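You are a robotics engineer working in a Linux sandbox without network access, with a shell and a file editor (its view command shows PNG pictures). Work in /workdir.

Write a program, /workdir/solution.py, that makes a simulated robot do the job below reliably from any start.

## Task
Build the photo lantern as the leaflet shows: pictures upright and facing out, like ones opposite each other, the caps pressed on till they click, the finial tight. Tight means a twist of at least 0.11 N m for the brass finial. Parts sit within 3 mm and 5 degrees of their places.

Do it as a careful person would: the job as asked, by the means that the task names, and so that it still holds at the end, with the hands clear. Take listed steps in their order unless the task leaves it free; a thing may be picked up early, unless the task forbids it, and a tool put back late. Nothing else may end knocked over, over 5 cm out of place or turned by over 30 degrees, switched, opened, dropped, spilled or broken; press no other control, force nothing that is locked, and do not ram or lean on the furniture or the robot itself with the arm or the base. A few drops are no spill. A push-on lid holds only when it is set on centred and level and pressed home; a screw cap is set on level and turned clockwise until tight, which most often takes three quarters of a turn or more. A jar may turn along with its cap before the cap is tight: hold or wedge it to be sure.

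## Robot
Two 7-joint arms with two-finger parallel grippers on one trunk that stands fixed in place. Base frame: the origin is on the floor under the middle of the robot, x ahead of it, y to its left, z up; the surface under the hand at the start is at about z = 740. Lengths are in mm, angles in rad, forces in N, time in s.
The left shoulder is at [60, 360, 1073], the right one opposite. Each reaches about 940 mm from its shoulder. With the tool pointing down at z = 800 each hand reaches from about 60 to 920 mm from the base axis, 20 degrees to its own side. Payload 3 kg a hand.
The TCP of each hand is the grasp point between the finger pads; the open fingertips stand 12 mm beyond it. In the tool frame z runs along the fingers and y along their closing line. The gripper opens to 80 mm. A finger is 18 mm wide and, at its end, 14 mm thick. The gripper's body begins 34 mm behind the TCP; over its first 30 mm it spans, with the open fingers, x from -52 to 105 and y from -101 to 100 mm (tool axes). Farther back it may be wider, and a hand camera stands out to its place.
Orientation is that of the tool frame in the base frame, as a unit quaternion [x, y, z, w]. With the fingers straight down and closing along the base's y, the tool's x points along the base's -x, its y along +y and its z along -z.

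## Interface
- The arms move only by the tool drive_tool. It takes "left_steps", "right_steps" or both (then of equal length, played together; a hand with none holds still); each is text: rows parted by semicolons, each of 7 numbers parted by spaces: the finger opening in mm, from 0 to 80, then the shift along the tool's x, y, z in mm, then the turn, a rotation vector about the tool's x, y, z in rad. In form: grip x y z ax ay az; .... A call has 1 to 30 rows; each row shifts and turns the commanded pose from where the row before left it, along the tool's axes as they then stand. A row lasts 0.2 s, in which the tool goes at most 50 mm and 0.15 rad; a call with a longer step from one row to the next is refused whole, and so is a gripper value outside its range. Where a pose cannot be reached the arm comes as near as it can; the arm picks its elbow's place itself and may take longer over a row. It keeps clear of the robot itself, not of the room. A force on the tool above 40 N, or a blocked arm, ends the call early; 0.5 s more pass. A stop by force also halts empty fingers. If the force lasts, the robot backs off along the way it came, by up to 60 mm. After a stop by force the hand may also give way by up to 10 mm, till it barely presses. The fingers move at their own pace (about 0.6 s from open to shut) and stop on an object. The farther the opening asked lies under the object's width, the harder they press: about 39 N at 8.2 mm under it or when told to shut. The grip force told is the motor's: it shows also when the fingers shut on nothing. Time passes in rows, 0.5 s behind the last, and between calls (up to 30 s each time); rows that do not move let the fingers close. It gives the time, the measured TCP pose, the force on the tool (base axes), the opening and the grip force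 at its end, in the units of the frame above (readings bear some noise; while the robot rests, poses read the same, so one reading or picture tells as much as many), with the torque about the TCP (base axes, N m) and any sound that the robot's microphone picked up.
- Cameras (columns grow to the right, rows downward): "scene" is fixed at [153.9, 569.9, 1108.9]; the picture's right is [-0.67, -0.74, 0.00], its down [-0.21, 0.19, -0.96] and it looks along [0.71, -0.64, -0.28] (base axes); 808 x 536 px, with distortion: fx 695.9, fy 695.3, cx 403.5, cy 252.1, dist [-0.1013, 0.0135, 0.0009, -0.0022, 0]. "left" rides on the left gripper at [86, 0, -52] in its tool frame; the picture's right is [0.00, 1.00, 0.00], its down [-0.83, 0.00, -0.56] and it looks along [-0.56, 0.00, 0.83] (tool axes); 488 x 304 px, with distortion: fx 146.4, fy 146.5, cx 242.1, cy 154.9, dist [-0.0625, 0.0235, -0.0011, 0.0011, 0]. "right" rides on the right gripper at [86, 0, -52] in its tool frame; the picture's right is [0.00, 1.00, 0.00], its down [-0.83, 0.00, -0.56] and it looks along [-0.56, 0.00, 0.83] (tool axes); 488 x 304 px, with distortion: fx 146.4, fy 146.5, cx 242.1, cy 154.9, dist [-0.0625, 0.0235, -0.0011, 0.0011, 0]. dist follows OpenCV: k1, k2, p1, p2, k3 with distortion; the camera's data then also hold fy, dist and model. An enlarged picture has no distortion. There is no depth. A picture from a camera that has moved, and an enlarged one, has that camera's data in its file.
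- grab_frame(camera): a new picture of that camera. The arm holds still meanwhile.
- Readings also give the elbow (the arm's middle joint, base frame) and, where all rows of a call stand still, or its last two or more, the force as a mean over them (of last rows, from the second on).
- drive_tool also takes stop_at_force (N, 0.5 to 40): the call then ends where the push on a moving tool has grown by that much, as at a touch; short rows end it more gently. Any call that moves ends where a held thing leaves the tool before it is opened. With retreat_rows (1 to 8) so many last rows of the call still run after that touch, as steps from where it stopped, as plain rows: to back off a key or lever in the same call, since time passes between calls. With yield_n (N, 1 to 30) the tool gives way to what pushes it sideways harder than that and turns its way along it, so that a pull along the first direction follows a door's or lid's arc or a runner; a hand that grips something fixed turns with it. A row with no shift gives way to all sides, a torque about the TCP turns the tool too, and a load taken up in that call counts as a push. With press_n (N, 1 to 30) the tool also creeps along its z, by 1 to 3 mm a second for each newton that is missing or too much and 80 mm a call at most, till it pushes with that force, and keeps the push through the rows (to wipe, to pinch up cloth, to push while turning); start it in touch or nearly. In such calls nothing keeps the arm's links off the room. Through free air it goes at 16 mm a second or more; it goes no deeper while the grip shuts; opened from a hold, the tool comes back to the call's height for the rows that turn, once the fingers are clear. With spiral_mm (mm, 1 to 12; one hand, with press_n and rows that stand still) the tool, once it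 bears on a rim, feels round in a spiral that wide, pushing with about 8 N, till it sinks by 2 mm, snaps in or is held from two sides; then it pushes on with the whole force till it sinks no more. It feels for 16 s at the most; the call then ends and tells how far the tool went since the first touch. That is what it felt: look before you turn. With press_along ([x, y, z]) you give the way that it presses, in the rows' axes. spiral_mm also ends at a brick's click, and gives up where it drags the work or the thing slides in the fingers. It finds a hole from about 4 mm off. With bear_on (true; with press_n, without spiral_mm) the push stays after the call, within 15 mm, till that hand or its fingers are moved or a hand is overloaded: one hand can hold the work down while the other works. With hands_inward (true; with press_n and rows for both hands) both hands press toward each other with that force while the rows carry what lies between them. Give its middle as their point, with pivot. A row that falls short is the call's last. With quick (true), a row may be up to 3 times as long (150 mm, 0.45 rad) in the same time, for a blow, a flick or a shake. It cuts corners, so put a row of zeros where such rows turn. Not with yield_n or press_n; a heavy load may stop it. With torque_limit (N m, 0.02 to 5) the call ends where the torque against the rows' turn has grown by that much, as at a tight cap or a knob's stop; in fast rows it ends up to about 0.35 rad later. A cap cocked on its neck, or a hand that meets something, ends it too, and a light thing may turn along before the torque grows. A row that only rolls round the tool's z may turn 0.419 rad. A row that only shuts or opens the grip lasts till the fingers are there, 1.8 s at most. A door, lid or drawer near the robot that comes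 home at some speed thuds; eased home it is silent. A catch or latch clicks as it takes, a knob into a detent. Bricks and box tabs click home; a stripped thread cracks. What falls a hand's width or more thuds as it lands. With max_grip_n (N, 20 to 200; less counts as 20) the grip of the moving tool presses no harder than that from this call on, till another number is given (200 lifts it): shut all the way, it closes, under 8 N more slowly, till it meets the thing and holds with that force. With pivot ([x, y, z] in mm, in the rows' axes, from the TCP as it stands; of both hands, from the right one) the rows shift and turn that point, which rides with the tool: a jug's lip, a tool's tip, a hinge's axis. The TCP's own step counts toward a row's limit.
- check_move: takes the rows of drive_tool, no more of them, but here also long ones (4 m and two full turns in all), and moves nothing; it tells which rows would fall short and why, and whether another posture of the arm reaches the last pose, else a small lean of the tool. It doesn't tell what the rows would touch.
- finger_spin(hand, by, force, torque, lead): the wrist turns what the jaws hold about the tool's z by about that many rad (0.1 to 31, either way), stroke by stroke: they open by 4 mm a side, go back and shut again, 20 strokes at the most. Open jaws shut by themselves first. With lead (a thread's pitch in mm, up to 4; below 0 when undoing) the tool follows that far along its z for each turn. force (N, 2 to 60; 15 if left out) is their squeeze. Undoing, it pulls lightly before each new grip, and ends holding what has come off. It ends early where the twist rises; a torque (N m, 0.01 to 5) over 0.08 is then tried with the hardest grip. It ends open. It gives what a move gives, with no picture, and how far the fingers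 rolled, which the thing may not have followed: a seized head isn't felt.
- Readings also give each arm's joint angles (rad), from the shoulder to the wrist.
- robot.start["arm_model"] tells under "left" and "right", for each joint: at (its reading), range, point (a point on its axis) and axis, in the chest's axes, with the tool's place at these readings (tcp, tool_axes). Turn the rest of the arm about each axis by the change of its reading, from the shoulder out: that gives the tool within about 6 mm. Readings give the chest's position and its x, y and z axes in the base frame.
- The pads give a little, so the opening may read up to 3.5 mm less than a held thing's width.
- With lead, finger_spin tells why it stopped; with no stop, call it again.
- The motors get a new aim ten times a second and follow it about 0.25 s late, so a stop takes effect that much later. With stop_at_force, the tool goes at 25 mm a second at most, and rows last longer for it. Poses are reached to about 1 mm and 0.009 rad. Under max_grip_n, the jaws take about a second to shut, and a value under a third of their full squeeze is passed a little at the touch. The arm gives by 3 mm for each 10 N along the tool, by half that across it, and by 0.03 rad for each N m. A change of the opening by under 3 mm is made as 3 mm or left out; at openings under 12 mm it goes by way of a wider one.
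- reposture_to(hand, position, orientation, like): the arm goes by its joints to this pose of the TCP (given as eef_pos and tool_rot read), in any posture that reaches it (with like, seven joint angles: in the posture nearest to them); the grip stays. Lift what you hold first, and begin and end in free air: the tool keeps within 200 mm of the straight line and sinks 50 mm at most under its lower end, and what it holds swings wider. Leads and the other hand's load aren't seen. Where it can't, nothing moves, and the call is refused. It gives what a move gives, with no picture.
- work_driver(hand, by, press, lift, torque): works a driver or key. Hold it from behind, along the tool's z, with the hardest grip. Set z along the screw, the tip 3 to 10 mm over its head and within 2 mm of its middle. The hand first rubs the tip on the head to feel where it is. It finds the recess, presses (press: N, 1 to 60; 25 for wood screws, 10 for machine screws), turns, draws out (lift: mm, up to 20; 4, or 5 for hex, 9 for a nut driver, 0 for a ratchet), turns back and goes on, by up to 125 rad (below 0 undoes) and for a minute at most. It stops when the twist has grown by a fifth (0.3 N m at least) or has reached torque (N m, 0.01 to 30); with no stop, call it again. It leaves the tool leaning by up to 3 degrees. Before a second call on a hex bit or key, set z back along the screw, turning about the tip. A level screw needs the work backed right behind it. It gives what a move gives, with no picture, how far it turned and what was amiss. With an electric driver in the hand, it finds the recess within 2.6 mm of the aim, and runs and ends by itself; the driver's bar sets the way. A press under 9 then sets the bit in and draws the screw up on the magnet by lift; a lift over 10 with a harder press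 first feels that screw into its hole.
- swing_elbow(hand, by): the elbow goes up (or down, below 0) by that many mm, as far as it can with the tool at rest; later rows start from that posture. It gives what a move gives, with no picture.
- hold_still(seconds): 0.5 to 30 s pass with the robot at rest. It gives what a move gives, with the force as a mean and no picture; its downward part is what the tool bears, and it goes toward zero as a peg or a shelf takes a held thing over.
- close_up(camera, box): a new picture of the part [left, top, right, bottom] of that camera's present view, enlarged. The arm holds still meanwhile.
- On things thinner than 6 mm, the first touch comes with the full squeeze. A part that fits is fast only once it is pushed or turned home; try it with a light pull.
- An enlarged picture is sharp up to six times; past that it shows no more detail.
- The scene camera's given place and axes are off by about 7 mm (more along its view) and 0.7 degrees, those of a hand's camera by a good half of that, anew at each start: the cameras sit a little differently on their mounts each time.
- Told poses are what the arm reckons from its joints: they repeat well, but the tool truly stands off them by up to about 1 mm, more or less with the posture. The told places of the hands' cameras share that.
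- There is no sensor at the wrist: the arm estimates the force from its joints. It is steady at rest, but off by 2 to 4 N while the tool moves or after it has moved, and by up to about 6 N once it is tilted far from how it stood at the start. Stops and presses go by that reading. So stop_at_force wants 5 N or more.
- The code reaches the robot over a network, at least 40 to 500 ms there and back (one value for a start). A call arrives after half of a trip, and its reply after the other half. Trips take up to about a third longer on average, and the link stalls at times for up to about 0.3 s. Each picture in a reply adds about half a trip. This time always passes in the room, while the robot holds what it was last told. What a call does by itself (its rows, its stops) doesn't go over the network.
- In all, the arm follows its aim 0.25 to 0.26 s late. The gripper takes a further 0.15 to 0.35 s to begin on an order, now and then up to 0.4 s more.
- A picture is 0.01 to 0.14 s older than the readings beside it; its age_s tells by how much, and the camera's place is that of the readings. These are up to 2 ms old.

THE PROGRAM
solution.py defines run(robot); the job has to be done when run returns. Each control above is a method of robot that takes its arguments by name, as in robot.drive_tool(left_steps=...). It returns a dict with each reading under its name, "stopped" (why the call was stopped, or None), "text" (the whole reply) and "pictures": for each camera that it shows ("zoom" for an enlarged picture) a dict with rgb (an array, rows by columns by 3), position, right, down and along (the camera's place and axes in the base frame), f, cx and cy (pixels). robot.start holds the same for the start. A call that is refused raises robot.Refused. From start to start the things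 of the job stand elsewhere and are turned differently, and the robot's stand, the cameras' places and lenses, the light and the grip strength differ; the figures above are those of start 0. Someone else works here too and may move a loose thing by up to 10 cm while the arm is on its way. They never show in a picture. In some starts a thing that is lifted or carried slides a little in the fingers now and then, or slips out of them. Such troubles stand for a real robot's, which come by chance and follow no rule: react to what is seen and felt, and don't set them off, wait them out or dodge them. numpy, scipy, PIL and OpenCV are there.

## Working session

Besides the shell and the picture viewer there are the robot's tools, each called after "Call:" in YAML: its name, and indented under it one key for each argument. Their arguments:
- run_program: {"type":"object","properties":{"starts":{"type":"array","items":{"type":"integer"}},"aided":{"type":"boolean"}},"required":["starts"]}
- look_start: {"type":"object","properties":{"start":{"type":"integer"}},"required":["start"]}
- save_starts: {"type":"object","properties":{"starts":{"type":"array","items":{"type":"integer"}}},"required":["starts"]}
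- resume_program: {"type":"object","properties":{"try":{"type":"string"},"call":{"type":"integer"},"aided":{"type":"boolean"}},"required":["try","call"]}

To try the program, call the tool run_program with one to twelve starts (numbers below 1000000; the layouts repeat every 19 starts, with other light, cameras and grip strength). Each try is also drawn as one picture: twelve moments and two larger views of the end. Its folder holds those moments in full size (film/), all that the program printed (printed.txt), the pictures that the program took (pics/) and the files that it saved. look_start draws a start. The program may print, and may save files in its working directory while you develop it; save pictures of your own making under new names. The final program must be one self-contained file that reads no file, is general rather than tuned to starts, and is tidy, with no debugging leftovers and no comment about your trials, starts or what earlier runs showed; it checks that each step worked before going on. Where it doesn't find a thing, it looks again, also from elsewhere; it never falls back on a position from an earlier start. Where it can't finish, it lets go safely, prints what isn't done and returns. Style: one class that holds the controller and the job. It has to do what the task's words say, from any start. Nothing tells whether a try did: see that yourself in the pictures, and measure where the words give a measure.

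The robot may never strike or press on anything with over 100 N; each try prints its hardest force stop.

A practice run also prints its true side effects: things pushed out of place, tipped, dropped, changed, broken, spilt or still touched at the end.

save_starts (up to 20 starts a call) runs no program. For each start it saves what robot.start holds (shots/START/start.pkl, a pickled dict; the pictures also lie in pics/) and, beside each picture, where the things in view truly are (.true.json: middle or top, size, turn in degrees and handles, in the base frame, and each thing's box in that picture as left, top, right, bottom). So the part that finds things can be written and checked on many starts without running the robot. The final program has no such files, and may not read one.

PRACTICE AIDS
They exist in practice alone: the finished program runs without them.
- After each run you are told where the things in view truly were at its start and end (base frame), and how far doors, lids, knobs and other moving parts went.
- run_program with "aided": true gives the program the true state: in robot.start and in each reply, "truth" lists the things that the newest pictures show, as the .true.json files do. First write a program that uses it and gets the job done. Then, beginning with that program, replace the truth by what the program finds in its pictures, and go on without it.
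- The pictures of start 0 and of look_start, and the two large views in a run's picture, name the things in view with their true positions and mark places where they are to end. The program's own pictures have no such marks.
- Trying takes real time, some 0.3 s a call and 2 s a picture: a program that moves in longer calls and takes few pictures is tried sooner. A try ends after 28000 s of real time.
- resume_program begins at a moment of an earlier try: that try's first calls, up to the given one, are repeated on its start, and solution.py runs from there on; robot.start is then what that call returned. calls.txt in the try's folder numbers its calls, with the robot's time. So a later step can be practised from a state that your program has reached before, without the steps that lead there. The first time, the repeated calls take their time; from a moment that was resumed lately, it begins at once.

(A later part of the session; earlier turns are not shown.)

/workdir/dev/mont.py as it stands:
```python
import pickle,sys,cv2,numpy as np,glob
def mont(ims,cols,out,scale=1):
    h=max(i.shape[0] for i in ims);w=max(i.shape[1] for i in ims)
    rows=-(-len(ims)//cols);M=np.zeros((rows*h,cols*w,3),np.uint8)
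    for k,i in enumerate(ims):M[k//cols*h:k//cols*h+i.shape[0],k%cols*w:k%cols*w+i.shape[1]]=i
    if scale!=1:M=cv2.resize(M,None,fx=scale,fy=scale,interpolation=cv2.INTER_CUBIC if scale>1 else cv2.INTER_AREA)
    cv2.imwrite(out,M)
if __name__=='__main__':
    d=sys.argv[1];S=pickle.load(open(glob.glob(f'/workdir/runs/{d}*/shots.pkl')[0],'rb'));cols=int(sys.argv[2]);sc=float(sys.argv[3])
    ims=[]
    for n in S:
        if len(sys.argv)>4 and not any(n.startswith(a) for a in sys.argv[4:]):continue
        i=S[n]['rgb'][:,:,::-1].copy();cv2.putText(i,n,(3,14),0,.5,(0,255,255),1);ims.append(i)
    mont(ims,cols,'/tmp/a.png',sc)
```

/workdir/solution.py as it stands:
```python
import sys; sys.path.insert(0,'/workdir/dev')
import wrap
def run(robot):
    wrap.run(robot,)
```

```bash
cd /workdir/dev; ls; wc -l p*.py; cat p5_job.py
```

```text
__pycache__
build.py
fits.py
job.py
kin.py
lib.py
mont.py
off.py
p1_geo.py
p2_shapes.py
p3_fit.py
p4_find.py
p5_job.py
p5_old.py
wrap.py
   209 p1_geo.py
   105 p2_shapes.py
   158 p3_fit.py
   129 p4_find.py
   907 p5_job.py
   679 p5_old.py
  2187 total
# ---------------------------------------------------------------- the job

def part(count, seats, entry, height, width, folds, yaws=(0,), spots=((0, 0),), spare=14, tilt=50, score=0.6, rest=2.0):
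    """A kind of part. entry and rest: how far over its seat it first meets the lantern, and at most comes to
    rest. height, spots, yaws and tilt: where and how it is held. folds: into how many like turns it falls."""
    return Record(**locals())


SIDES = [upright(0, 0, DECK, k * 90 * DEG) @ pose((-ROD, 0, 0)) for k in range(4)]
PANE = dict(entry=POST_TOP - DECK, height=84.5, width=2.4, folds=1, yaws=(90, -90), spare=10, score=0.55,
            spots=[(0, 0), (0, -18), (0, 18)])
KIT = {
    "base": part(1, [], 0, POST_TOP + 13, 5, 1, yaws=range(0, 360, 30), tilt=15, score=0.4),
    "light": part(1, [pose((0, 0, DECK))], 7.3, 20.5, 37.8, 24),
    "tube": part(1, [pose((0, 0, DECK))], 7.3, 62, 56, 24, score=0.4),
    "post": part(4, [pose((*at, POCKET_FLOOR)) for at in CORNERS], ROD_TOP - POCKET_FLOOR, 86, 18, 4, score=0.9,
                 rest=1.5),
    "dog": part(2, SIDES, **PANE),
    "hills": part(2, SIDES, **PANE),
    "frame": part(1, [pose((0, 0, POST_TOP))], ROD_TOP - POST_TOP, 6.5, 25, 4, yaws=(90, -90), spots=[(45.5, 0)]),
    "cap": part(4, [pose((*at, FRAME_TOP)) for at in CORNERS], ROD_TOP - FRAME_TOP, 14.5, 14.8, 24, rest=3.0),
    "roof": part(1, [pose((0, 0, FRAME_TOP - 7))], 7, 43.5, 21.6, 4, yaws=range(0, 90, 15)),
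    "finial": part(1, [pose((0, 0, NECK_TOP))], 8.2, 13.5, 24, 24, tilt=0, rest=7.2),
}
STEPS = ("light", "tube", "post", "dog", "hills", "frame", "cap", "roof", "finial")
PANES = ("dog", "hills")
FULL_STRETCH, EASY_STRETCH = 712.0, 700.0
MOUNT_SPREAD = np.array([4, 4, 6, 0.005, 0.005, 0.005])
SCENE_SPREAD = np.array([16, 16, 16, 0.012, 0.012, 0.012])
POSE_SPREAD = np.array([0.3, 0.3, 0.3, 0.0007, 0.0007, 0.0007])
AIM_SCATTER = np.diag([0.4, 0.4, 0.4, 0.003, 0.003, 0.003]) ** 2
STILL = np.zeros(6)
Setback = RuntimeError


def item(kind, T):
    """A thing on the bench; once built in, seat is its pose on the base and fast tells that it needs no more."""
    return Record(kind=kind, T=T, seat=None, fast=False)


class LanternBuilder:
    """Finds the kit, then takes one part after the other, lines it up by eye and seats it by feel."""

    def __init__(self, robot):
        self.robot = robot
        self.state = dict(robot.start)
        self.lenses = {name: dict(picture, rgb=None, size=np.array(picture["rgb"].shape[1::-1]))
                       for name, picture in robot.start["pictures"].items()}
        self.mounts = {name: np.zeros(6) for name in self.lenses}
        self.scene_helps = False
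        self.hands = []
        for name, side in (("left", 1), ("right", -1)):
            shoulder = np.add(robot.start["chest position"], robot.start["arm_model"][name]["point"][1])
            self.hands.append(Record(name=name, side=side, shoulder=shoulder, grip=80.0, load=None, hold=None,
                                     plan=None, calibrated=False))
            self.forget_aim(self.hands[-1])
        self.table = 740.0
        self.things = []
        self.base = None
        self.rack_drawn = False
        self.heard = ""

    # ------------------------------------------------------------ moving

    def call(self, control, **arguments):
        try:
            reply = getattr(self.robot, control)(**arguments)
        except self.robot.Refused as refusal:
            raise Setback(f"{control} was refused: {refusal}") from refusal
        self.state.update(reply)
        self.heard += str(reply.get("heard", ""))
        for hand in self.hands:
            if hand.load:
                hand.load.T = self.tool(hand) @ hand.hold
        return reply

    def read(self, hand, name):
        return self.state[f"{hand.name}_{name}"]

    def tool(self, hand):
        return pose(self.read(hand, "eef_pos"), Rotation.from_quat(self.read(hand, "tool_rot")).as_rotvec())

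    def forget_aim(self, hand):
        hand.aim, hand.doubt = self.tool(hand), AIM_SCATTER.copy()

    def note_aim(self, hand, aim):
        """The joints stop in small steps round the commanded pose: a Kalman filter keeps track of the latter."""
        carry = np.eye(6)
        carry[:3, 3:] = np.cross(np.eye(3), aim[:3, 3] - hand.aim[:3, 3]).T
        doubt = carry @ hand.doubt @ carry.T + 0.01 * AIM_SCATTER
        T = self.tool(hand)
        miss = np.r_[T[:3, 3] - aim[:3, 3], turn_of(T @ inv(aim))]
        if miss @ np.linalg.solve(doubt + AIM_SCATTER, miss) > 45:
            return self.forget_aim(hand)
        gain = doubt @ np.linalg.inv(doubt + AIM_SCATTER)
        fix = gain @ miss
        hand.aim, hand.doubt = pose(aim[:3, 3] + fix[:3], fix[3:]) @ pose(-aim[:3, 3]) @ aim, doubt - gain @ doubt

    def grips(self, hand, kind):
        """Whether the fingers stand as wide as they do on such a thing."""
        return max(KIT[kind].width - 5, 0.5) < self.read(hand, "width") < KIT[kind].width + 2

    def drive(self, hand, rows, **options):
        """Play rows; gives why they were stopped, or None."""
        for first in range(0, len(rows), 30):
            some = rows[first:first + 30]
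            text = ";".join(" ".join(f"{v:.6f}" for v in (hand.grip, *row)) for row in some)
            stopped = self.call("drive_tool", **{hand.name + "_steps": text}, **options)["stopped"]
            if stopped or "press_n" in options:
                self.forget_aim(hand)
            elif np.any(some):
                self.note_aim(hand, functools.reduce(np.matmul, [pose(row[:3], row[3:]) for row in some], hand.aim))
            if hand.load and not self.grips(hand, hand.load.kind):
                kind, hand.load = hand.load.kind, None
                raise Setback(f"the {kind} has slipped out")
            if stopped:
                return stopped
        return None

    def go(self, hand, path, step=45.0, **options):
        """Straight from pose to pose, at most step mm a row."""
        T, rows = hand.aim, []
        for goal in path:
            distance, angle = gap(T, goal)
            n = max(1, math.ceil(distance / step), math.ceil(angle / 0.14))
            shift, turn = (goal[:3, 3] - T[:3, 3]) / n, turn_of(inv(T) @ goal) / n
            for _ in range(n):
                rows.append((*(shift @ T[:3, :3]), *turn))
                T = pose(shift) @ T @ pose(turn=turn)
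        return self.drive(hand, rows + [STILL] * (0 if options else 2), **options)

    def set_grip(self, hand, opening):
        hand.grip = min(80.0, opening)
        self.drive(hand, [STILL] * 2)

    def press(self, hand, force, rows, **options):
        """Push straight down with this force for so many rows."""
        down = [float(v) for v in -UP @ self.tool(hand)[:3, :3]]
        self.drive(hand, [STILL] * rows, press_n=force, press_along=down, **options)

    @staticmethod
    def stretch(hand, T):
        """How far the wrist has to be from the shoulder for this tool pose."""
        away = T[:3, 3] - 207 * T[:3, 2] - hand.shoulder
        along = away @ T[:3, 2]
        return math.hypot(along, np.linalg.norm(away - along * T[:3, 2]) - 88)

    @staticmethod
    def twist(hand, T):
        """The tool's heading, and how far that is from the middle of the last joint's range."""
        away = T[:3, 3] - hand.shoulder
        middle = math.atan2(away[1], away[0]) - hand.side * 45 * DEG
        off = wrap(math.atan2(-T[0, 1], T[1, 1]) - middle)
        return middle + off, off

    def drawn_in(self, hand, T, limit=FULL_STRETCH - 12):
        """The pose, drawn toward the shoulder as far as the arm's length and the leaflet ask."""
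        back = pose((*(5 * unit(hand.shoulder[:2] - T[:2, 3])), 0))
        leaflets = [thing for thing in self.things if thing.kind == "leaflet"]
        for _ in range(60):
            if self.stretch(hand, T) < limit and self.clearance(T, hand.grip, leaflets) > 12:
                break
            T = back @ T
        return T

    def lifted(self, hand, T):
        """The pose, raised till the hand and its load pass over everything on the bench."""
        points = hand_corners(hand.grip)
        if hand.load:
            points = np.vstack([points, place(hand.hold, SKINS[hand.load.kind])])
        tops = [place(thing.T, SKINS[thing.kind])[:, 2].max() for thing in self.lying_about() if thing.kind != "leaflet"]
        return raised(T, max(0.0, max(tops + [self.table + ROD_TOP]) + 18 - place(T, points)[:, 2].min()))

    def travel(self, hand, goal):
        """Up, across and down to just over goal, turning the way that the last joint allows."""
        here = hand.aim
        ends = [self.lifted(hand, T) for T in (here, goal)]
        yaws = [self.twist(hand, T)[0] for T in ends]
        first, last = (pose(turn=(0, 0, -yaw))[:3, :3] @ T[:3, :3] for yaw, T in zip(yaws, ends))
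        swing = Rotation.from_matrix(first.T @ last).as_rotvec()
        n = 1 + int(max(gap(*ends)[0] / 42, (abs(yaws[1] - yaws[0]) + np.linalg.norm(swing)) / 0.15))
        path = [self.drawn_in(hand, ends[0], FULL_STRETCH)] if gap(here, ends[0])[0] > 1 else []
        for s in np.arange(1, n) / n:
            T = upright(*(ends[0][:3, 3] * (1 - s) + ends[1][:3, 3] * s), yaws[0] * (1 - s) + yaws[1] * s)
            T[:3, :3] = T[:3, :3] @ first @ pose(turn=swing * s)[:3, :3]
            path.append(self.drawn_in(hand, self.lifted(hand, T)))
        path.append(self.drawn_in(hand, ends[1], FULL_STRETCH + 1))
        stopped = self.go(hand, path)
        if stopped:
            raise Setback(f"stopped on the way: {stopped}")
        if gap(self.tool(hand), path[-1])[0] > 8:
            raise Setback("the arm does not get there")

    def park(self, hand):
        rest = tool_pose((470, 330 * hand.side, self.table + (500 if hand.side > 0 else 380)))
        if gap(self.tool(hand), rest)[0] > 20:
            self.travel(hand, rest)

    def other(self, hand):
        return self.hands[hand is self.hands[0]]

    # ------------------------------------------------------------ looking

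    def lying_about(self):
        return [thing for thing in self.things if all(thing is not hand.load for hand in self.hands)]

    def snap(self, camera, points, margin=10.0):
        """An enlarged picture that takes in these points."""
        lens = self.lenses[camera]
        hand = next((hand for hand in self.hands if hand.name == camera), None)
        if hand:
            told = self.tool(hand) @ CAMERA_MOUNT
        else:
            told = pose(lens["position"])
            told[:3, :3] = np.array([lens[k] for k in ("right", "down", "along")]).T
        error = pose(self.mounts[camera][:3], self.mounts[camera][3:])
        local = place(inv(told @ error), np.reshape(points, (-1, 3)))
        depth = np.maximum(local[:, 2:], 20.0)
        ray = np.clip(local[:, :2] / depth, -1.7, 1.7)
        r2 = (ray ** 2).sum(axis=1, keepdims=True)
        pixels = (lens["cx"], lens["cy"]) + lens["f"] * ray * (1 + lens["dist"][0] * r2 + lens["dist"][1] * r2 ** 2)
        border = lens["f"] * margin / depth
        low, high = (np.clip(p, 0, lens["size"]) for p in ((pixels - border).min(axis=0), (pixels + border).max(axis=0)))
        half = lens["size"] / 2 * np.clip(((high - low) / lens["size"]).max(), 1 / 6, 0.62)
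        middle = np.clip((low + high) / 2, half, lens["size"] - half)
        picture = self.call("close_up", camera=camera, box=[int(v) for v in (*(middle - half), *(middle + half))])
        view = make_view(picture["pictures"]["zoom"], camera, self.read(hand, "eef_pos") if hand else None)
        view.T = view.told @ error
        view.opening = self.read(hand, "width") if hand else None
        view.hands = [(hand_shape(self.read(h, "width"), h is hand), self.tool(h)) for h in self.hands]
        return view

    def snap_thing(self, camera, thing, margin=10.0):
        return self.snap(camera, place(thing.T, SKINS[thing.kind][::5]), margin)

    def sight(self, view, thing, moves):
        """A thing as it should show in a view, with whatever may stand in its way."""
        eye, middle = view.T[:3, 3], thing.T[:3, 3]
        line = eye + np.outer(np.linspace(0, 1, 25), middle - eye)
        others = [(SHAPES[other.kind], other.T) for other in self.things if other is not thing
                  and np.linalg.norm(line - other.T[:3, 3], axis=1).min() < 190 and other.kind != "leaflet"]
        return sighting(view, SHAPES[thing.kind], thing.T, moves, others + view.hands)

    def shift_thing(self, thing, T):
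        """Note a thing's new pose; what is built on the base goes along with it."""
        if thing is self.base:
            for other in self.things:
                if other.seat is not None:
                    other.T = T @ inv(thing.T) @ other.T
        thing.T = T

    def locate(self, thing, views, reach, turn=0.12, rise=0.0, lean=0.0):
        """Fit a thing's pose to views, looking so far round its present one; gives the pose and its support."""
        spans = {0: (reach, reach / 8), 1: (reach, reach / 8)}
        if KIT[thing.kind].folds <= 4:
            spans[5] = (turn, turn / 4 if turn < 0.3 else 0.1)
        if rise > 1:
            spans[2] = (rise, 1.0)
        lean_x = 0.0 if thing.kind in PANES and not lean else lean
        lean_y = max(lean, 0.03) if thing.kind in PANES else lean
        values = {"thing": np.zeros(6)}
        sightings = [self.sight(view, thing, [("thing", thing.T, 1)]) for view in views]
        vote(sightings, values, "thing", spans, 1.5 * max(reach, rise) + 30 * min(turn, 0.2))
        spread = np.array([reach, reach, max(rise, 0.3), lean_x, lean_y, turn if 5 in spans else 0])
        refine(sightings, values, {"thing": spread}, (2.5, 1.5, 1.0, 0.7))
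        return moved(sightings[0], values), self.judge(sightings, values)

    def judge(self, sightings, values):
        return support_of(sightings)

    def survey(self, attempt=0):
        """Colour plans of the bench, from both sides, by the hands that are free."""
        free = [hand for hand in self.hands if not hand.load]
        x, y = ((620, 190), (660, 260), (570, 130))[attempt % 3]
        plans = []
        for side in (1, -1):
            hand = max(free, key=lambda hand: hand.side * side)
            if len(free) == 1:
                self.park(self.other(hand))
            hand.grip = 80.0
            across = side * y if hand.side == side else side * 40
            self.travel(hand, tool_pose((x, across, self.table + 290), tilt=12 * DEG))
            views = [self.snap(hand.name, [(ahead, across + aside, self.table + 20)], margin)
                     for ahead, margin in ((650, 135), (880, 135)) for aside in (-250, 0, 230)]
            plans.append(colour_plan(views, self.table, self.known_to_be_in_the_way()))
< truncated lines 309-630 >
...CH, 0) - 3, None)
        for heading in np.arange(120, 241, 15) * DEG:
            for distance in range(6, limit + 1, 4):
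                shift = distance * np.array([math.cos(heading), math.sin(heading), 0])
                if others.query(own + shift[:2])[0].min() < room:
                    break
                cost = max(stretch(shift) - EASY_STRETCH + 8, 0) + 0.1 * distance + 0.4 * max(distance - 42, 0) - 8
                if cost < best[0]:
                    best = (cost, shift)
        return best[1]

    def drag(self, thing, shift, spots=None):
        plan = self.handle(thing, pose(shift) @ thing.T, spots)
        self.grasp(plan)
        self.go(plan.hand, [pose(shift) @ plan.hand.aim], 4, stop_at_force=25)
        self.let_go(plan.hand, thing.kind)

    def draw_base_in(self):
        """Pull the base nearer by a rod if the upright tool could not get to the finial's seat."""
        def stretch(shift):
            T = pose(shift) @ self.base.T @ tool_pose((0, 0, NECK_TOP + 32))
            return min(self.stretch(hand, T) for hand in self.hands)

        built = [thing for thing in self.things if thing.seat is not None]
        if stretch(np.zeros(3)) > FULL_STRETCH - 4 and not any(thing.kind == "frame" for thing in built):
            shift = self.way_in([self.base] + built, stretch, 110)
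            if shift is not None:
                self.drag(self.base, shift, [max(CORNERS, key=lambda at: self.base.T[:3, :2] @ at @ shift)])
                self.shift_thing(self.base, pose(shift) @ self.base.T)
                self.take_stock()

    def draw_rack_in(self):
        """Pull the rack a little nearer by a front pane if the hand could not stand upright over a back one."""
        panes = self.loose(*PANES)

        def stretch(shift):
            return max(min(self.stretch(hand, pose(shift) @ pane.T @ tool_pose((0, 0, 114), 90 * DEG, tilt * DEG))
                           for hand in self.hands for tilt in (-15, 0, 15)) for pane in panes)

        if len(panes) == 4 and not self.rack_drawn and stretch(np.zeros(3)) > FULL_STRETCH - 6:
            shift = self.way_in(panes + self.all_of("rail"), stretch, 42)
            if shift is not None:
                self.drag(min(panes, key=lambda pane: pane.T[0, 3]), shift)
                self.rack_drawn = True
                self.take_stock()

    # ------------------------------------------------------------ seating a part

    def measure(self, plan, reach):
        """Measure a part and the lantern together, by the hand's camera and the scene's.

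        Gives how well the pictures bear the part out. It is first sought where it should be, then more widely.
        """
        hand, thing, base = plan.hand, plan.thing, self.base.T
        mouth = raised(base @ plan.seat, KIT[thing.kind].entry)
        views = [self.snap_thing(hand.name, thing, 6), self.snap_thing(hand.name, self.base, 5)]
        if hand.load and thing.T[2, 3] > mouth[2, 3]:
            foot = SKINS[thing.kind][SKINS[thing.kind][:, 2] < 12]
            views.append(self.snap(hand.name, [place(T, foot) for T in (mouth, thing.T)], 8))
        if self.scene_helps:
            views += [self.snap_thing("scene", thing, 8), self.snap_thing("scene", self.base, 8)]
        if hand.load:
            frame, spans = self.tool(hand), {0: (10, 0.6), 2: (12, 0.7), 4: (0.15, 0.012)}
            tight, wide = np.array([0.7, 0.3, 0.7, 0.004, 0.006, 0.004]), np.array([6, 0.5, 8, 0.01, 0.1, 0.01])
        else:
            frame, spans = thing.T, {0: (6, 0.6), 1: (6, 0.6), 2: (12, 0.7)}
            tight, wide = np.array([0.7, 0.7, 0.7, 0.004, 0.004, 0.02]), np.array([4, 4, 8, 0.03, 0.03, 0.05])
        spreads = dict(base=np.array([reach, reach, 0.6, 0.001, 0.001, 0.004 * reach]), part=tight,
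                       scene=np.array([1.5, 1.5, 1.5, 0.001, 0.001, 0.002]))
        hosts = [self.base] + [other for other in self.all_of("frame", "roof") if other.fast]
        spreads.update({host.kind: np.array([0.5, 0.5, 0.4, 0.002, 0.002, 0.01]) for host in hosts[1:]})
        values = {name: np.zeros(6) for name in spreads}
        of_part, of_base = [], []
        for view in views:
            drift = [("scene", base, 1)] if view.camera == "scene" else []
            of_part.append(self.sight(view, thing, [("part", frame, 1)] + drift))
            for host in hosts:
                own = [] if host is self.base else [(host.kind, host.T, 1)]
                of_base.append(self.sight(view, host, own + [("base", base, 1)] + drift))
        near = [s for s in of_base if s.view.camera != "scene"]
        if reach > 3:
            vote(near, values, "base", {0: (reach, 0.6), 1: (reach, 0.6), 5: (0.008 * reach, 0.01)}, 2 * reach)
        refine(of_base, values, spreads, (2.5, 1.6))
        refine(of_part + of_base, values, spreads, (2, 1.4, 1, 0.7))
        self.judge(of_part + of_base, values)
        if support_of(of_base if sum(s.count for s in near) < 40 else near) < 0.5:
            raise Setback("the base is not where it was")
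        support = support_of(of_part)
        if support < 0.8:
            slid = dict(values, part=np.zeros(6))
            vote(of_part, slid, "part", spans, 24)
            refine(of_part + of_base, slid, dict(spreads, part=wide), (2, 1.4, 1, 0.7))
            self.judge(of_part + of_base, slid)
            if support_of(of_part) > max(support + 0.1, 0.55):
                values, support = slid, support_of(of_part)
        for host, s in zip(hosts, near):
            self.shift_thing(host, moved(s, values))
        thing.T = moved(of_part[0], values)
        if hand.load:
            hand.hold = inv(frame) @ thing.T
        return support

    def seated(self, plan, T):
        """The pose of a part in its seat that lies nearest in turn to T."""
        seat = self.base.T @ plan.seat
        for host in self.all_of({"roof": "frame", "finial": "roof"}.get(plan.thing.kind)):
            seat = host.T @ inv(host.seat) @ plan.seat
        folds, turn = KIT[plan.thing.kind].folds, yaw_of(inv(seat) @ T)
        return seat @ pose(turn=(0, 0, turn - wrap(turn, 2 * math.pi / folds) * (folds <= 4)))

    def seat_goal(self, plan):
        """The tool pose that has the load in its seat."""
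        return self.seated(plan, plan.put @ plan.hand.hold) @ inv(plan.hand.hold)

    def off_seat(self, plan, T):
        """How far a part at T is beside its seat, over it, and turned from it."""
        seat = self.seated(plan, T)
        away = T[:3, 3] - seat[:3, 3]
        return math.hypot(*away[:2]), float(away[2]), gap(T, seat)[1]

    def line_up(self, plan):
        """Bring the load just over its seat, till the cameras show it in line."""
        hand, thing, kit = plan.hand, plan.thing, KIT[plan.thing.kind]
        self.travel(hand, raised(self.seat_goal(plan), kit.entry + 6))
        if self.measure(plan, 7) < 0.35:
            raise Setback(f"the {thing.kind} is not in the fingers as it should be")
        if self.off_seat(plan, thing.T)[1] > kit.entry + 35:
            self.go(hand, [raised(self.seat_goal(plan), kit.entry + 20)], 25)
        for height in (6, 5, 4, 4):
            if self.go(hand, [raised(self.seat_goal(plan), kit.entry + height)], 20, stop_at_force=9):
                raise Setback(f"the {thing.kind} met something over its seat")
            self.drive(hand, [STILL])
            self.measure(plan, 3)
            beside, _, angle = self.off_seat(plan, hand.aim @ hand.hold)
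            if beside < 0.45 and angle < 0.008:
                break

    def lower(self, plan, feel):
        """Let the load down into its seat, with feel also feeling round for it; tells whether it is there."""
        hand, thing, kit = plan.hand, plan.thing, KIT[plan.thing.kind]
        goal = self.seat_goal(plan)
        legs = [(kit.entry + 3, 5)] + [(kit.entry - 6, 1.5), (7, 5)] * (kit.entry > 30) + [(-1.5, 1.5)]
        for force in (7, 10):
            for height, step in legs:
                if hand.aim[2, 3] > goal[2, 3] + height - 2 and self.go(hand, [raised(goal, height)], step,
                                                                        stop_at_force=force):
                    break
            if self.off_seat(plan, thing.T)[1] < kit.rest:
                break
            if feel and force == 7:
                self.press(hand, 9, 5, spiral_mm=2.5)
                goal = pose((*(hand.aim - goal)[:2, 3], 0)) @ goal
        felt = self.off_seat(plan, thing.T)[1]
        if felt > kit.rest:
            return False
        self.drive(hand, [STILL])
        self.measure(plan, 2)
        beside, over, _ = self.off_seat(plan, thing.T)
        return beside < 3 and over < kit.rest + 1

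    def confirm(self, plan):
        """Look whether a part that the hand has left sits in its seat, and note it as built in."""
        thing, kit = plan.thing, KIT[plan.thing.kind]
        thing.T = self.seated(plan, thing.T)
        support = self.measure(plan, 2)
        beside, over, angle = self.off_seat(plan, thing.T)
        if support < 0.3 or beside > 3 or over > max(kit.rest, 3) or angle > 5 * DEG:
            raise Setback(f"the {thing.kind} does not sit in its seat")
        thing.seat = plan.seat @ pose(turn=(0, 0, yaw_of(inv(self.base.T @ plan.seat) @ self.seated(plan, thing.T))))
        return over

    # ------------------------------------------------------------ making fast

    def click_on(self, plan):
        """Press a cap home with the shut fingertips; tells whether it was heard to click."""
        hand, thing = plan.hand, plan.thing
        if "snap" not in self.heard:
            self.set_grip(hand, 0)
            top = pose(place(thing.T, (0, 0, CAP_TOP)))
            top[:3, :3] = hand.aim[:3, :3]
            top = top @ pose((0, 0, -FINGER_TIP))
            self.go(hand, [raised(top, 6)])
            self.go(hand, [raised(top, -5)], 1.5, stop_at_force=7)
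            self.press(hand, 29, 10)
            if "snap" not in self.heard:
                self.go(hand, [raised(hand.aim, -14)], 0.7, stop_at_force=36 - self.read(hand, "wrist_force")[2])
            self.go(hand, [raised(top, 25)], 15)
        return "snap" in self.heard

    def screw_on(self, hand):
        """Spin the finial down till the twist rises, and once more to be sure; tells whether it is tight."""
        hand.load, tight = None, False
        for _ in range(6):
            reply = self.call("finger_spin", hand=hand.name, by=1.0 if tight else 20, lead=1.0,
                              force=39 if tight else 18, torque=0.25 if tight else 0.17)
            self.forget_aim(hand)
            was_tight, tight = tight, "torque asked for" in str(reply["stopped"])
            if was_tight and tight:
                return True
        return False

    # ------------------------------------------------------------ the steps

    def put_in(self, plan):
        hand, thing = plan.hand, plan.thing
        for attempt in range(3):
            self.line_up(plan)
            self.heard = ""
            if self.lower(plan, feel=attempt > 0):
                break
        else:
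            raise Setback(f"the {thing.kind} does not go in")
        self.finish(plan)

    def finish(self, plan):
        """With the fingers round a seated part: make it fast, leave it and check it."""
        hand, thing = plan.hand, plan.thing
        fast = thing.kind != "finial" or self.screw_on(hand)
        self.let_go(hand, thing.kind)
        over = self.confirm(plan)
        thing.fast = self.click_on(plan) if thing.kind == "cap" else fast and over < 3
        if not thing.fast:
            raise Setback(f"the {thing.kind} is not fast")

    def advance(self, kind):
        """Get one more part of a kind built in, going on from wherever it was left."""
        self.draw_base_in()
        for hand in self.hands:
            if hand.load:
                plan = hand.plan
                plan.put = self.easiest(hand, plan.thing, self.base.T @ plan.seat, inv(hand.hold), KIT[kind].entry + 10)[1]
                if plan.put is None:
                    self.put_back(hand)
                    raise Setback(f"the {kind} can't be seated with this grip")
                self.park(self.other(hand))
                return self.put_in(plan)
        for thing in self.all_of(kind):
            if thing.seat is not None and not thing.fast:
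                plan = self.handle(thing, thing.T)
                plan.seat = thing.seat
                self.reach_for(plan)
                return self.finish(plan)
        if kind in PANES:
            self.draw_rack_in()
        plan = self.choose(kind)
        self.take(plan)
        return self.put_in(plan)

    def put_back(self, hand):
        """Set the load down where it was taken from."""
        plan = hand.plan
        goal = plan.origin @ inv(plan.grip) @ inv(hand.hold)
        self.travel(hand, goal)
        self.go(hand, [raised(goal, 20)], 20)
        self.go(hand, [raised(goal, -1.5)], 2, stop_at_force=7)
        self.let_go(hand, plan.thing.kind)

    def back_off(self):
        """Take both hands straight up out of whatever went wrong."""
        for hand in self.hands:
            self.forget_aim(hand)
            if not hand.load and self.read(hand, "grip_force") > 5:
                self.set_grip(hand, self.read(hand, "width") + 8)
            top = self.lifted(hand, hand.aim)
            if gap(hand.aim, top)[0] > 1:
                self.go(hand, [raised(hand.aim, min(20, gap(hand.aim, top)[0]))], 5)
                self.go(hand, [top], 20)

    def lacking(self, kind):
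        return KIT[kind].count - sum(thing.fast for thing in self.all_of(kind))

    def build(self):
        """Step by step through the leaflet; after a setback look at the bench anew and go on."""
        ready, setbacks = False, 0
        while any(self.lacking(kind) for kind in STEPS) and setbacks < 7:
            try:
                if not ready:
                    self.back_off()
                    self.get_ready()
                self.advance(next(kind for kind in STEPS if self.lacking(kind)))
                ready, setbacks = True, 0
            except Setback as setback:
                self.report(f"Setback: {setback}.")
                ready, setbacks = False, setbacks + 1
        self.leave()

    def leave(self):
        """Let go safely, take the hands clear and tell what is not done."""
        for action in [self.back_off] + [functools.partial(self.put_back, hand) for hand in self.hands if hand.load] \
                + [functools.partial(self.park, hand) for hand in self.hands]:
            with contextlib.suppress(Setback):
                action()
        left = [f"{self.lacking(kind)} {kind}" for kind in STEPS if self.lacking(kind)]
        self.report("Not built in: " + ", ".join(left) + "." if left else "The lantern is built.")

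    def report(self, text):
        print(text)


def run(robot):
    LanternBuilder(robot).build()
```

```bash
cd /workdir/dev; cat wrap.py build.py fits.py
```

```text
import os;os.environ['OMP_NUM_THREADS']=os.environ['OPENBLAS_NUM_THREADS']='1'
import pickle,time,os,sys,traceback,inspect,importlib.util,glob
spec=importlib.util.spec_from_file_location('job','/workdir/dev/job.py');job=importlib.util.module_from_spec(spec);spec.loader.exec_module(job)
globals().update({k:v for k,v in vars(job).items() if not k.startswith('__') and k!='run'})
np.set_printoptions(precision=2,suppress=True,linewidth=200)
def draw(view,items,name=''):
    im=view.rgb[:,:,::-1].astype(np.uint8).copy()
    for s,T in items:
        sc=scan_edges(Record(view=view,shape=s.shape,T=T,moves=[],others=s.others),{},.5)
        if sc is None:continue
        for p,t in zip(sc.pixels,sc.outer):cv2.circle(im,tuple(np.rint(p*8).astype(int)),6,(0,255,0) if t else (255,0,255),-1,cv2.LINE_AA,3)
    im=cv2.resize(im,(488,308),interpolation=cv2.INTER_AREA) if im.shape[1]>500 else im
    cv2.putText(im,name,(3,14),0,.5,(0,255,255),1);return im
class Proxy:
    def __init__(s,r,n=0):s._r=r;s.n=n;s.start=r.start;s.Refused=r.Refused;s.f=open('log.txt','a');s.t0=time.time();s.truth=None;s.rec=None
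    def record(s,name,k,r):
        if isinstance(s._r,Replay):return
        if s.rec is None:
            p=f'/workdir/rec/{time.time():.0f}_{os.getpid()}.pkl';s.rec=open(p,'wb');open('rec.txt','w').write(p);pickle.dump(dict(s.start),s.rec)
        pickle.dump((s.n,name,k,r),s.rec);s.rec.flush()
    def log(s,*a):print(*a,file=s.f,flush=True)
    def __getattr__(s,name):
        def f(**k):
            r=getattr(s._r,name)(**k);s.n+=1;s.record(name,k,r)
            if r.get('truth'):s.truth=r['truth']
            if name in('close_up','grab_frame'):return r
            h=k.get('hand') or ('left' if 'left_steps' in k else 'right' if 'right_steps' in k else None)
            who='<'.join(x.function for x in inspect.stack(0)[1:7] if x.function not in('call','drive','go','run','build','f','advance','put_in','main'))
            o={a:b for a,b in k.items() if not a.endswith('_steps') and a not in('hand','press_along')}
            if h and h+'_eef_pos' in r:
                s.log(f"#{s.n} t{r['t']} {h[0]} {who} n{k.get(h+'_steps','').count(';')+1} {o or ''} p{r[h+'_eef_pos']} F{r[h+'_wrist_force']} Mz{r[h+'_ft_torque'][2]} w{r[h+'_width']}/{r[h+'_grip_force']} q{r[h+'_joint angles'][3]:.2f},{r[h+'_joint angles'][6]:.2f}".replace(', ',','),(r['stopped'] or '')[:90],{a[:60]:b for a,b in r.items() if not a.startswith(('left_','right_','chest','left j','right j','stopped')) and a not in('t','text','stopped','pictures','truth')} or '')
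                if name!='drive_tool' or (r['stopped'] and 'as was asked' not in r['stopped']) or 'press_n' in k:s.log('    TEXT',' | '.join(l for l in r['text'].split('\n') if not l.startswith(('left_','right_','chest','t:','truth','left joints','right joints'))))
            elif name!='hold_still':s.log(f'#{s.n} {name} {who}',r['text'][:600])
            return r
        return f
class Dev(job.LanternBuilder):
    nfit=0
    def log(s,*a):s.robot.log(*a)
    def judge(s,sightings,values):
        sup=super().judge(sightings,values);st=[x.function for x in inspect.stack(0)[1:4]]
        if 'find' in st:return sup
        if 'find_base' in st:s.log(f'  base? {sup:.2f}',moved(sightings[0],values)[:2,3]);return sup
        s.nfit+=1;V={}
        for x in sightings:V.setdefault(id(x.view),[]).append(x)
        ims=[draw(L[0].view,[(x,moved(x,values)) for x in L],f'{s.nfit} {st[0]}<{st[1]} '+' '.join(f'{x.share:.2f}' for x in L)) for L in list(V.values())[:6]]
        os.makedirs('fits',exist_ok=True);cv2.imwrite(f'fits/{s.nfit:04d}.jpg',np.hstack([cv2.resize(i,(488,308)) for i in ims]),[1,88])
        s.log(f'  fit{s.nfit} {st[0]}<{st[1]} {sup:.2f}',' '.join(f'{x.view.camera[0]}{x.share:.2f}/{x.count}' for x in sightings[:15]),' '.join(f'{k}={v*[1,1,1,1e3,1e3,1e3]}' for k,v in values.items() if v.any()))
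        return sup
    def take_stock(s,*a,**k):
        r=super().take_stock(*a,**k)
        s.log('STOCK',' '.join(f"{t.kind}({t.T[0,3]:.0f},{t.T[1,3]:.0f},{t.T[2,3]:.0f},{yaw_of(t.T)/DEG:.0f}|{getattr(t,'merit',0):.2f})" for t in s.things if t.kind not in('rail','board')));return r
    def choose(s,kind):
        t0=time.time();p=super().choose(kind);h=p.hand;T=p.thing.T@p.take
        s.log(f'PLAN {kind} {h.name} cost {p.cost:.1f} from {p.thing.T[:3,3]} seat {p.seat[:3,3]} tilt {math.asin(-p.grip[2,0])/DEG:.0f} spot {p.grip[:3,3]} yaw {s.twist(h,T)[0]/DEG:.0f}>{s.twist(h,p.put)[0]/DEG:.0f} stretch {s.stretch(h,T):.0f} {s.stretch(h,p.put):.0f} lean {math.asin(T[2,1])/DEG:.0f} ({time.time()-t0:.1f}s)');return p
    def note_aim(s,hand,aim):
        T=s.tool(hand);super().note_aim(hand,aim);s.log('    aim',np.round(T[:3,3]-aim[:3,3],1),np.rint(turn_of(T@inv(aim))*1e3),f'{hand.doubt[0,0]**.5:.2f}')
    def off_seat(s,plan,T):
        r=super().off_seat(plan,T);w=inspect.stack(0)[1].function
        if getattr(s,'_l',None)!=r:s.log(f'  off<{w} {r[0]:.2f} {r[1]:.2f} {r[2]*1e3:.1f}')
        s._l=r;return r
    def report(s,text):s.log('REPORT',text,'| call',s.robot.n);print(text)
    def way_in(s,*a):
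        r=super().way_in(*a);s.log('WAY',r,a[1](np.zeros(3)));return r
    def advance(s,kind):
        d={k:v for k,v in vars(s).items() if k!='robot'};d['state']={k:v for k,v in s.state.items() if k!='pictures'}
        pickle.dump(d,open(f'state{s.robot.n}.pkl','wb'));s.log(f'==== {kind} call {s.robot.n} real {time.time()-s.robot.t0:.0f} cpu {time.process_time():.0f}')
        return super().advance(kind)
    resumed=False
    def get_ready(s):
        if s.resumed:s.resumed=False;return
        super().get_ready()
    def back_off(s):
        if not s.resumed:super().back_off()
def run(robot,resume=None,n=0,fn=None):
    if resume:
        b=Dev.__new__(Dev);vars(b).update(pickle.load(open(glob.glob(f'/workdir/runs/{resume}*/state{n}.pkl')[0],'rb')));b.robot=Proxy(robot,n);b.resumed=True;[b.forget_aim(h) for h in b.hands if not hasattr(h,'aim')];[setattr(t,'T',pose(t.T[:3,3],turn_of(t.T))) for t in b.things]
    else:b=Dev(Proxy(robot))
    try:
        if fn:
            g=dict(globals());exec(open(fn).read(),g);g['main'](b)
        else:b.build()
    except Exception:
        b.log(traceback.format_exc());print(traceback.format_exc()[-500:])
    b.log(f'END real {time.time()-b.robot.t0:.0f} cpu {time.process_time():.0f}')

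class End(Exception):pass
class Replay:
    replay=True;Refused=KeyError
    def __init__(s,run,n):
        s.f=open(open(glob.glob(f'/workdir/runs/{run}*/rec.txt')[0]).read(),'rb');s.start=pickle.load(s.f);s.n=n;s.last=10**9
    def __getattr__(s,name):
        def f(**k):
            while True:
                try:n,nm,kk,r=pickle.load(s.f)
                except EOFError:raise End()
                if n>s.n:break
            s.n=n
            if nm!=name or n>s.last:raise End(f'{n} {nm} {name}')
            return r
        return f
def replay(run,n,cls=None,last=10**9):
    os.makedirs('/workdir/runs/rep',exist_ok=True);os.system('rm -rf /workdir/runs/rep/*');os.chdir('/workdir/runs/rep');cls=cls or Dev;R=Replay(run,n);R.last=last
    if n:
        b=cls.__new__(cls);vars(b).update(pickle.load(open(glob.glob(f'/workdir/runs/{run}*/state{n}.pkl')[0],'rb')));b.robot=Proxy(R,n);b.resumed=True
    else:b=cls(Proxy(R))
    try:b.build()
    except End as e:print('END',e)
    except job.Setback as e:print('Setback',e)
    return b
import sys
src=''.join(open(f'/workdir/dev/{f}.py').read() for f in('p1_geo','p2_shapes','p3_fit','p4_find','p5_job'))
open('/workdir/dev/job.py','w').write(src)
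if len(sys.argv)>1 and sys.argv[1]=='final':open('/workdir/solution.py','w').write(src)
else:open('/workdir/solution.py','w').write("import sys; sys.path.insert(0,'/workdir/dev')\nimport wrap\ndef run(robot):\n    wrap.run(robot,%s)\n"%', '.join(sys.argv[1:]))
import sys,glob,cv2,numpy as np
d=glob.glob(f'/workdir/runs/{sys.argv[1]}*')[0];ims=[]
for a in sys.argv[2:]:
    n,_,sel=a.partition(':');im=cv2.imread(f'{d}/fits/{int(n):04d}.jpg');T=[im[:,i:i+488] for i in range(0,im.shape[1],488)]
    ims+=[T[int(c)] for c in sel] if sel else T
from mont import mont
mont(ims,min(3,len(ims)),'/tmp/a.png',1)
```

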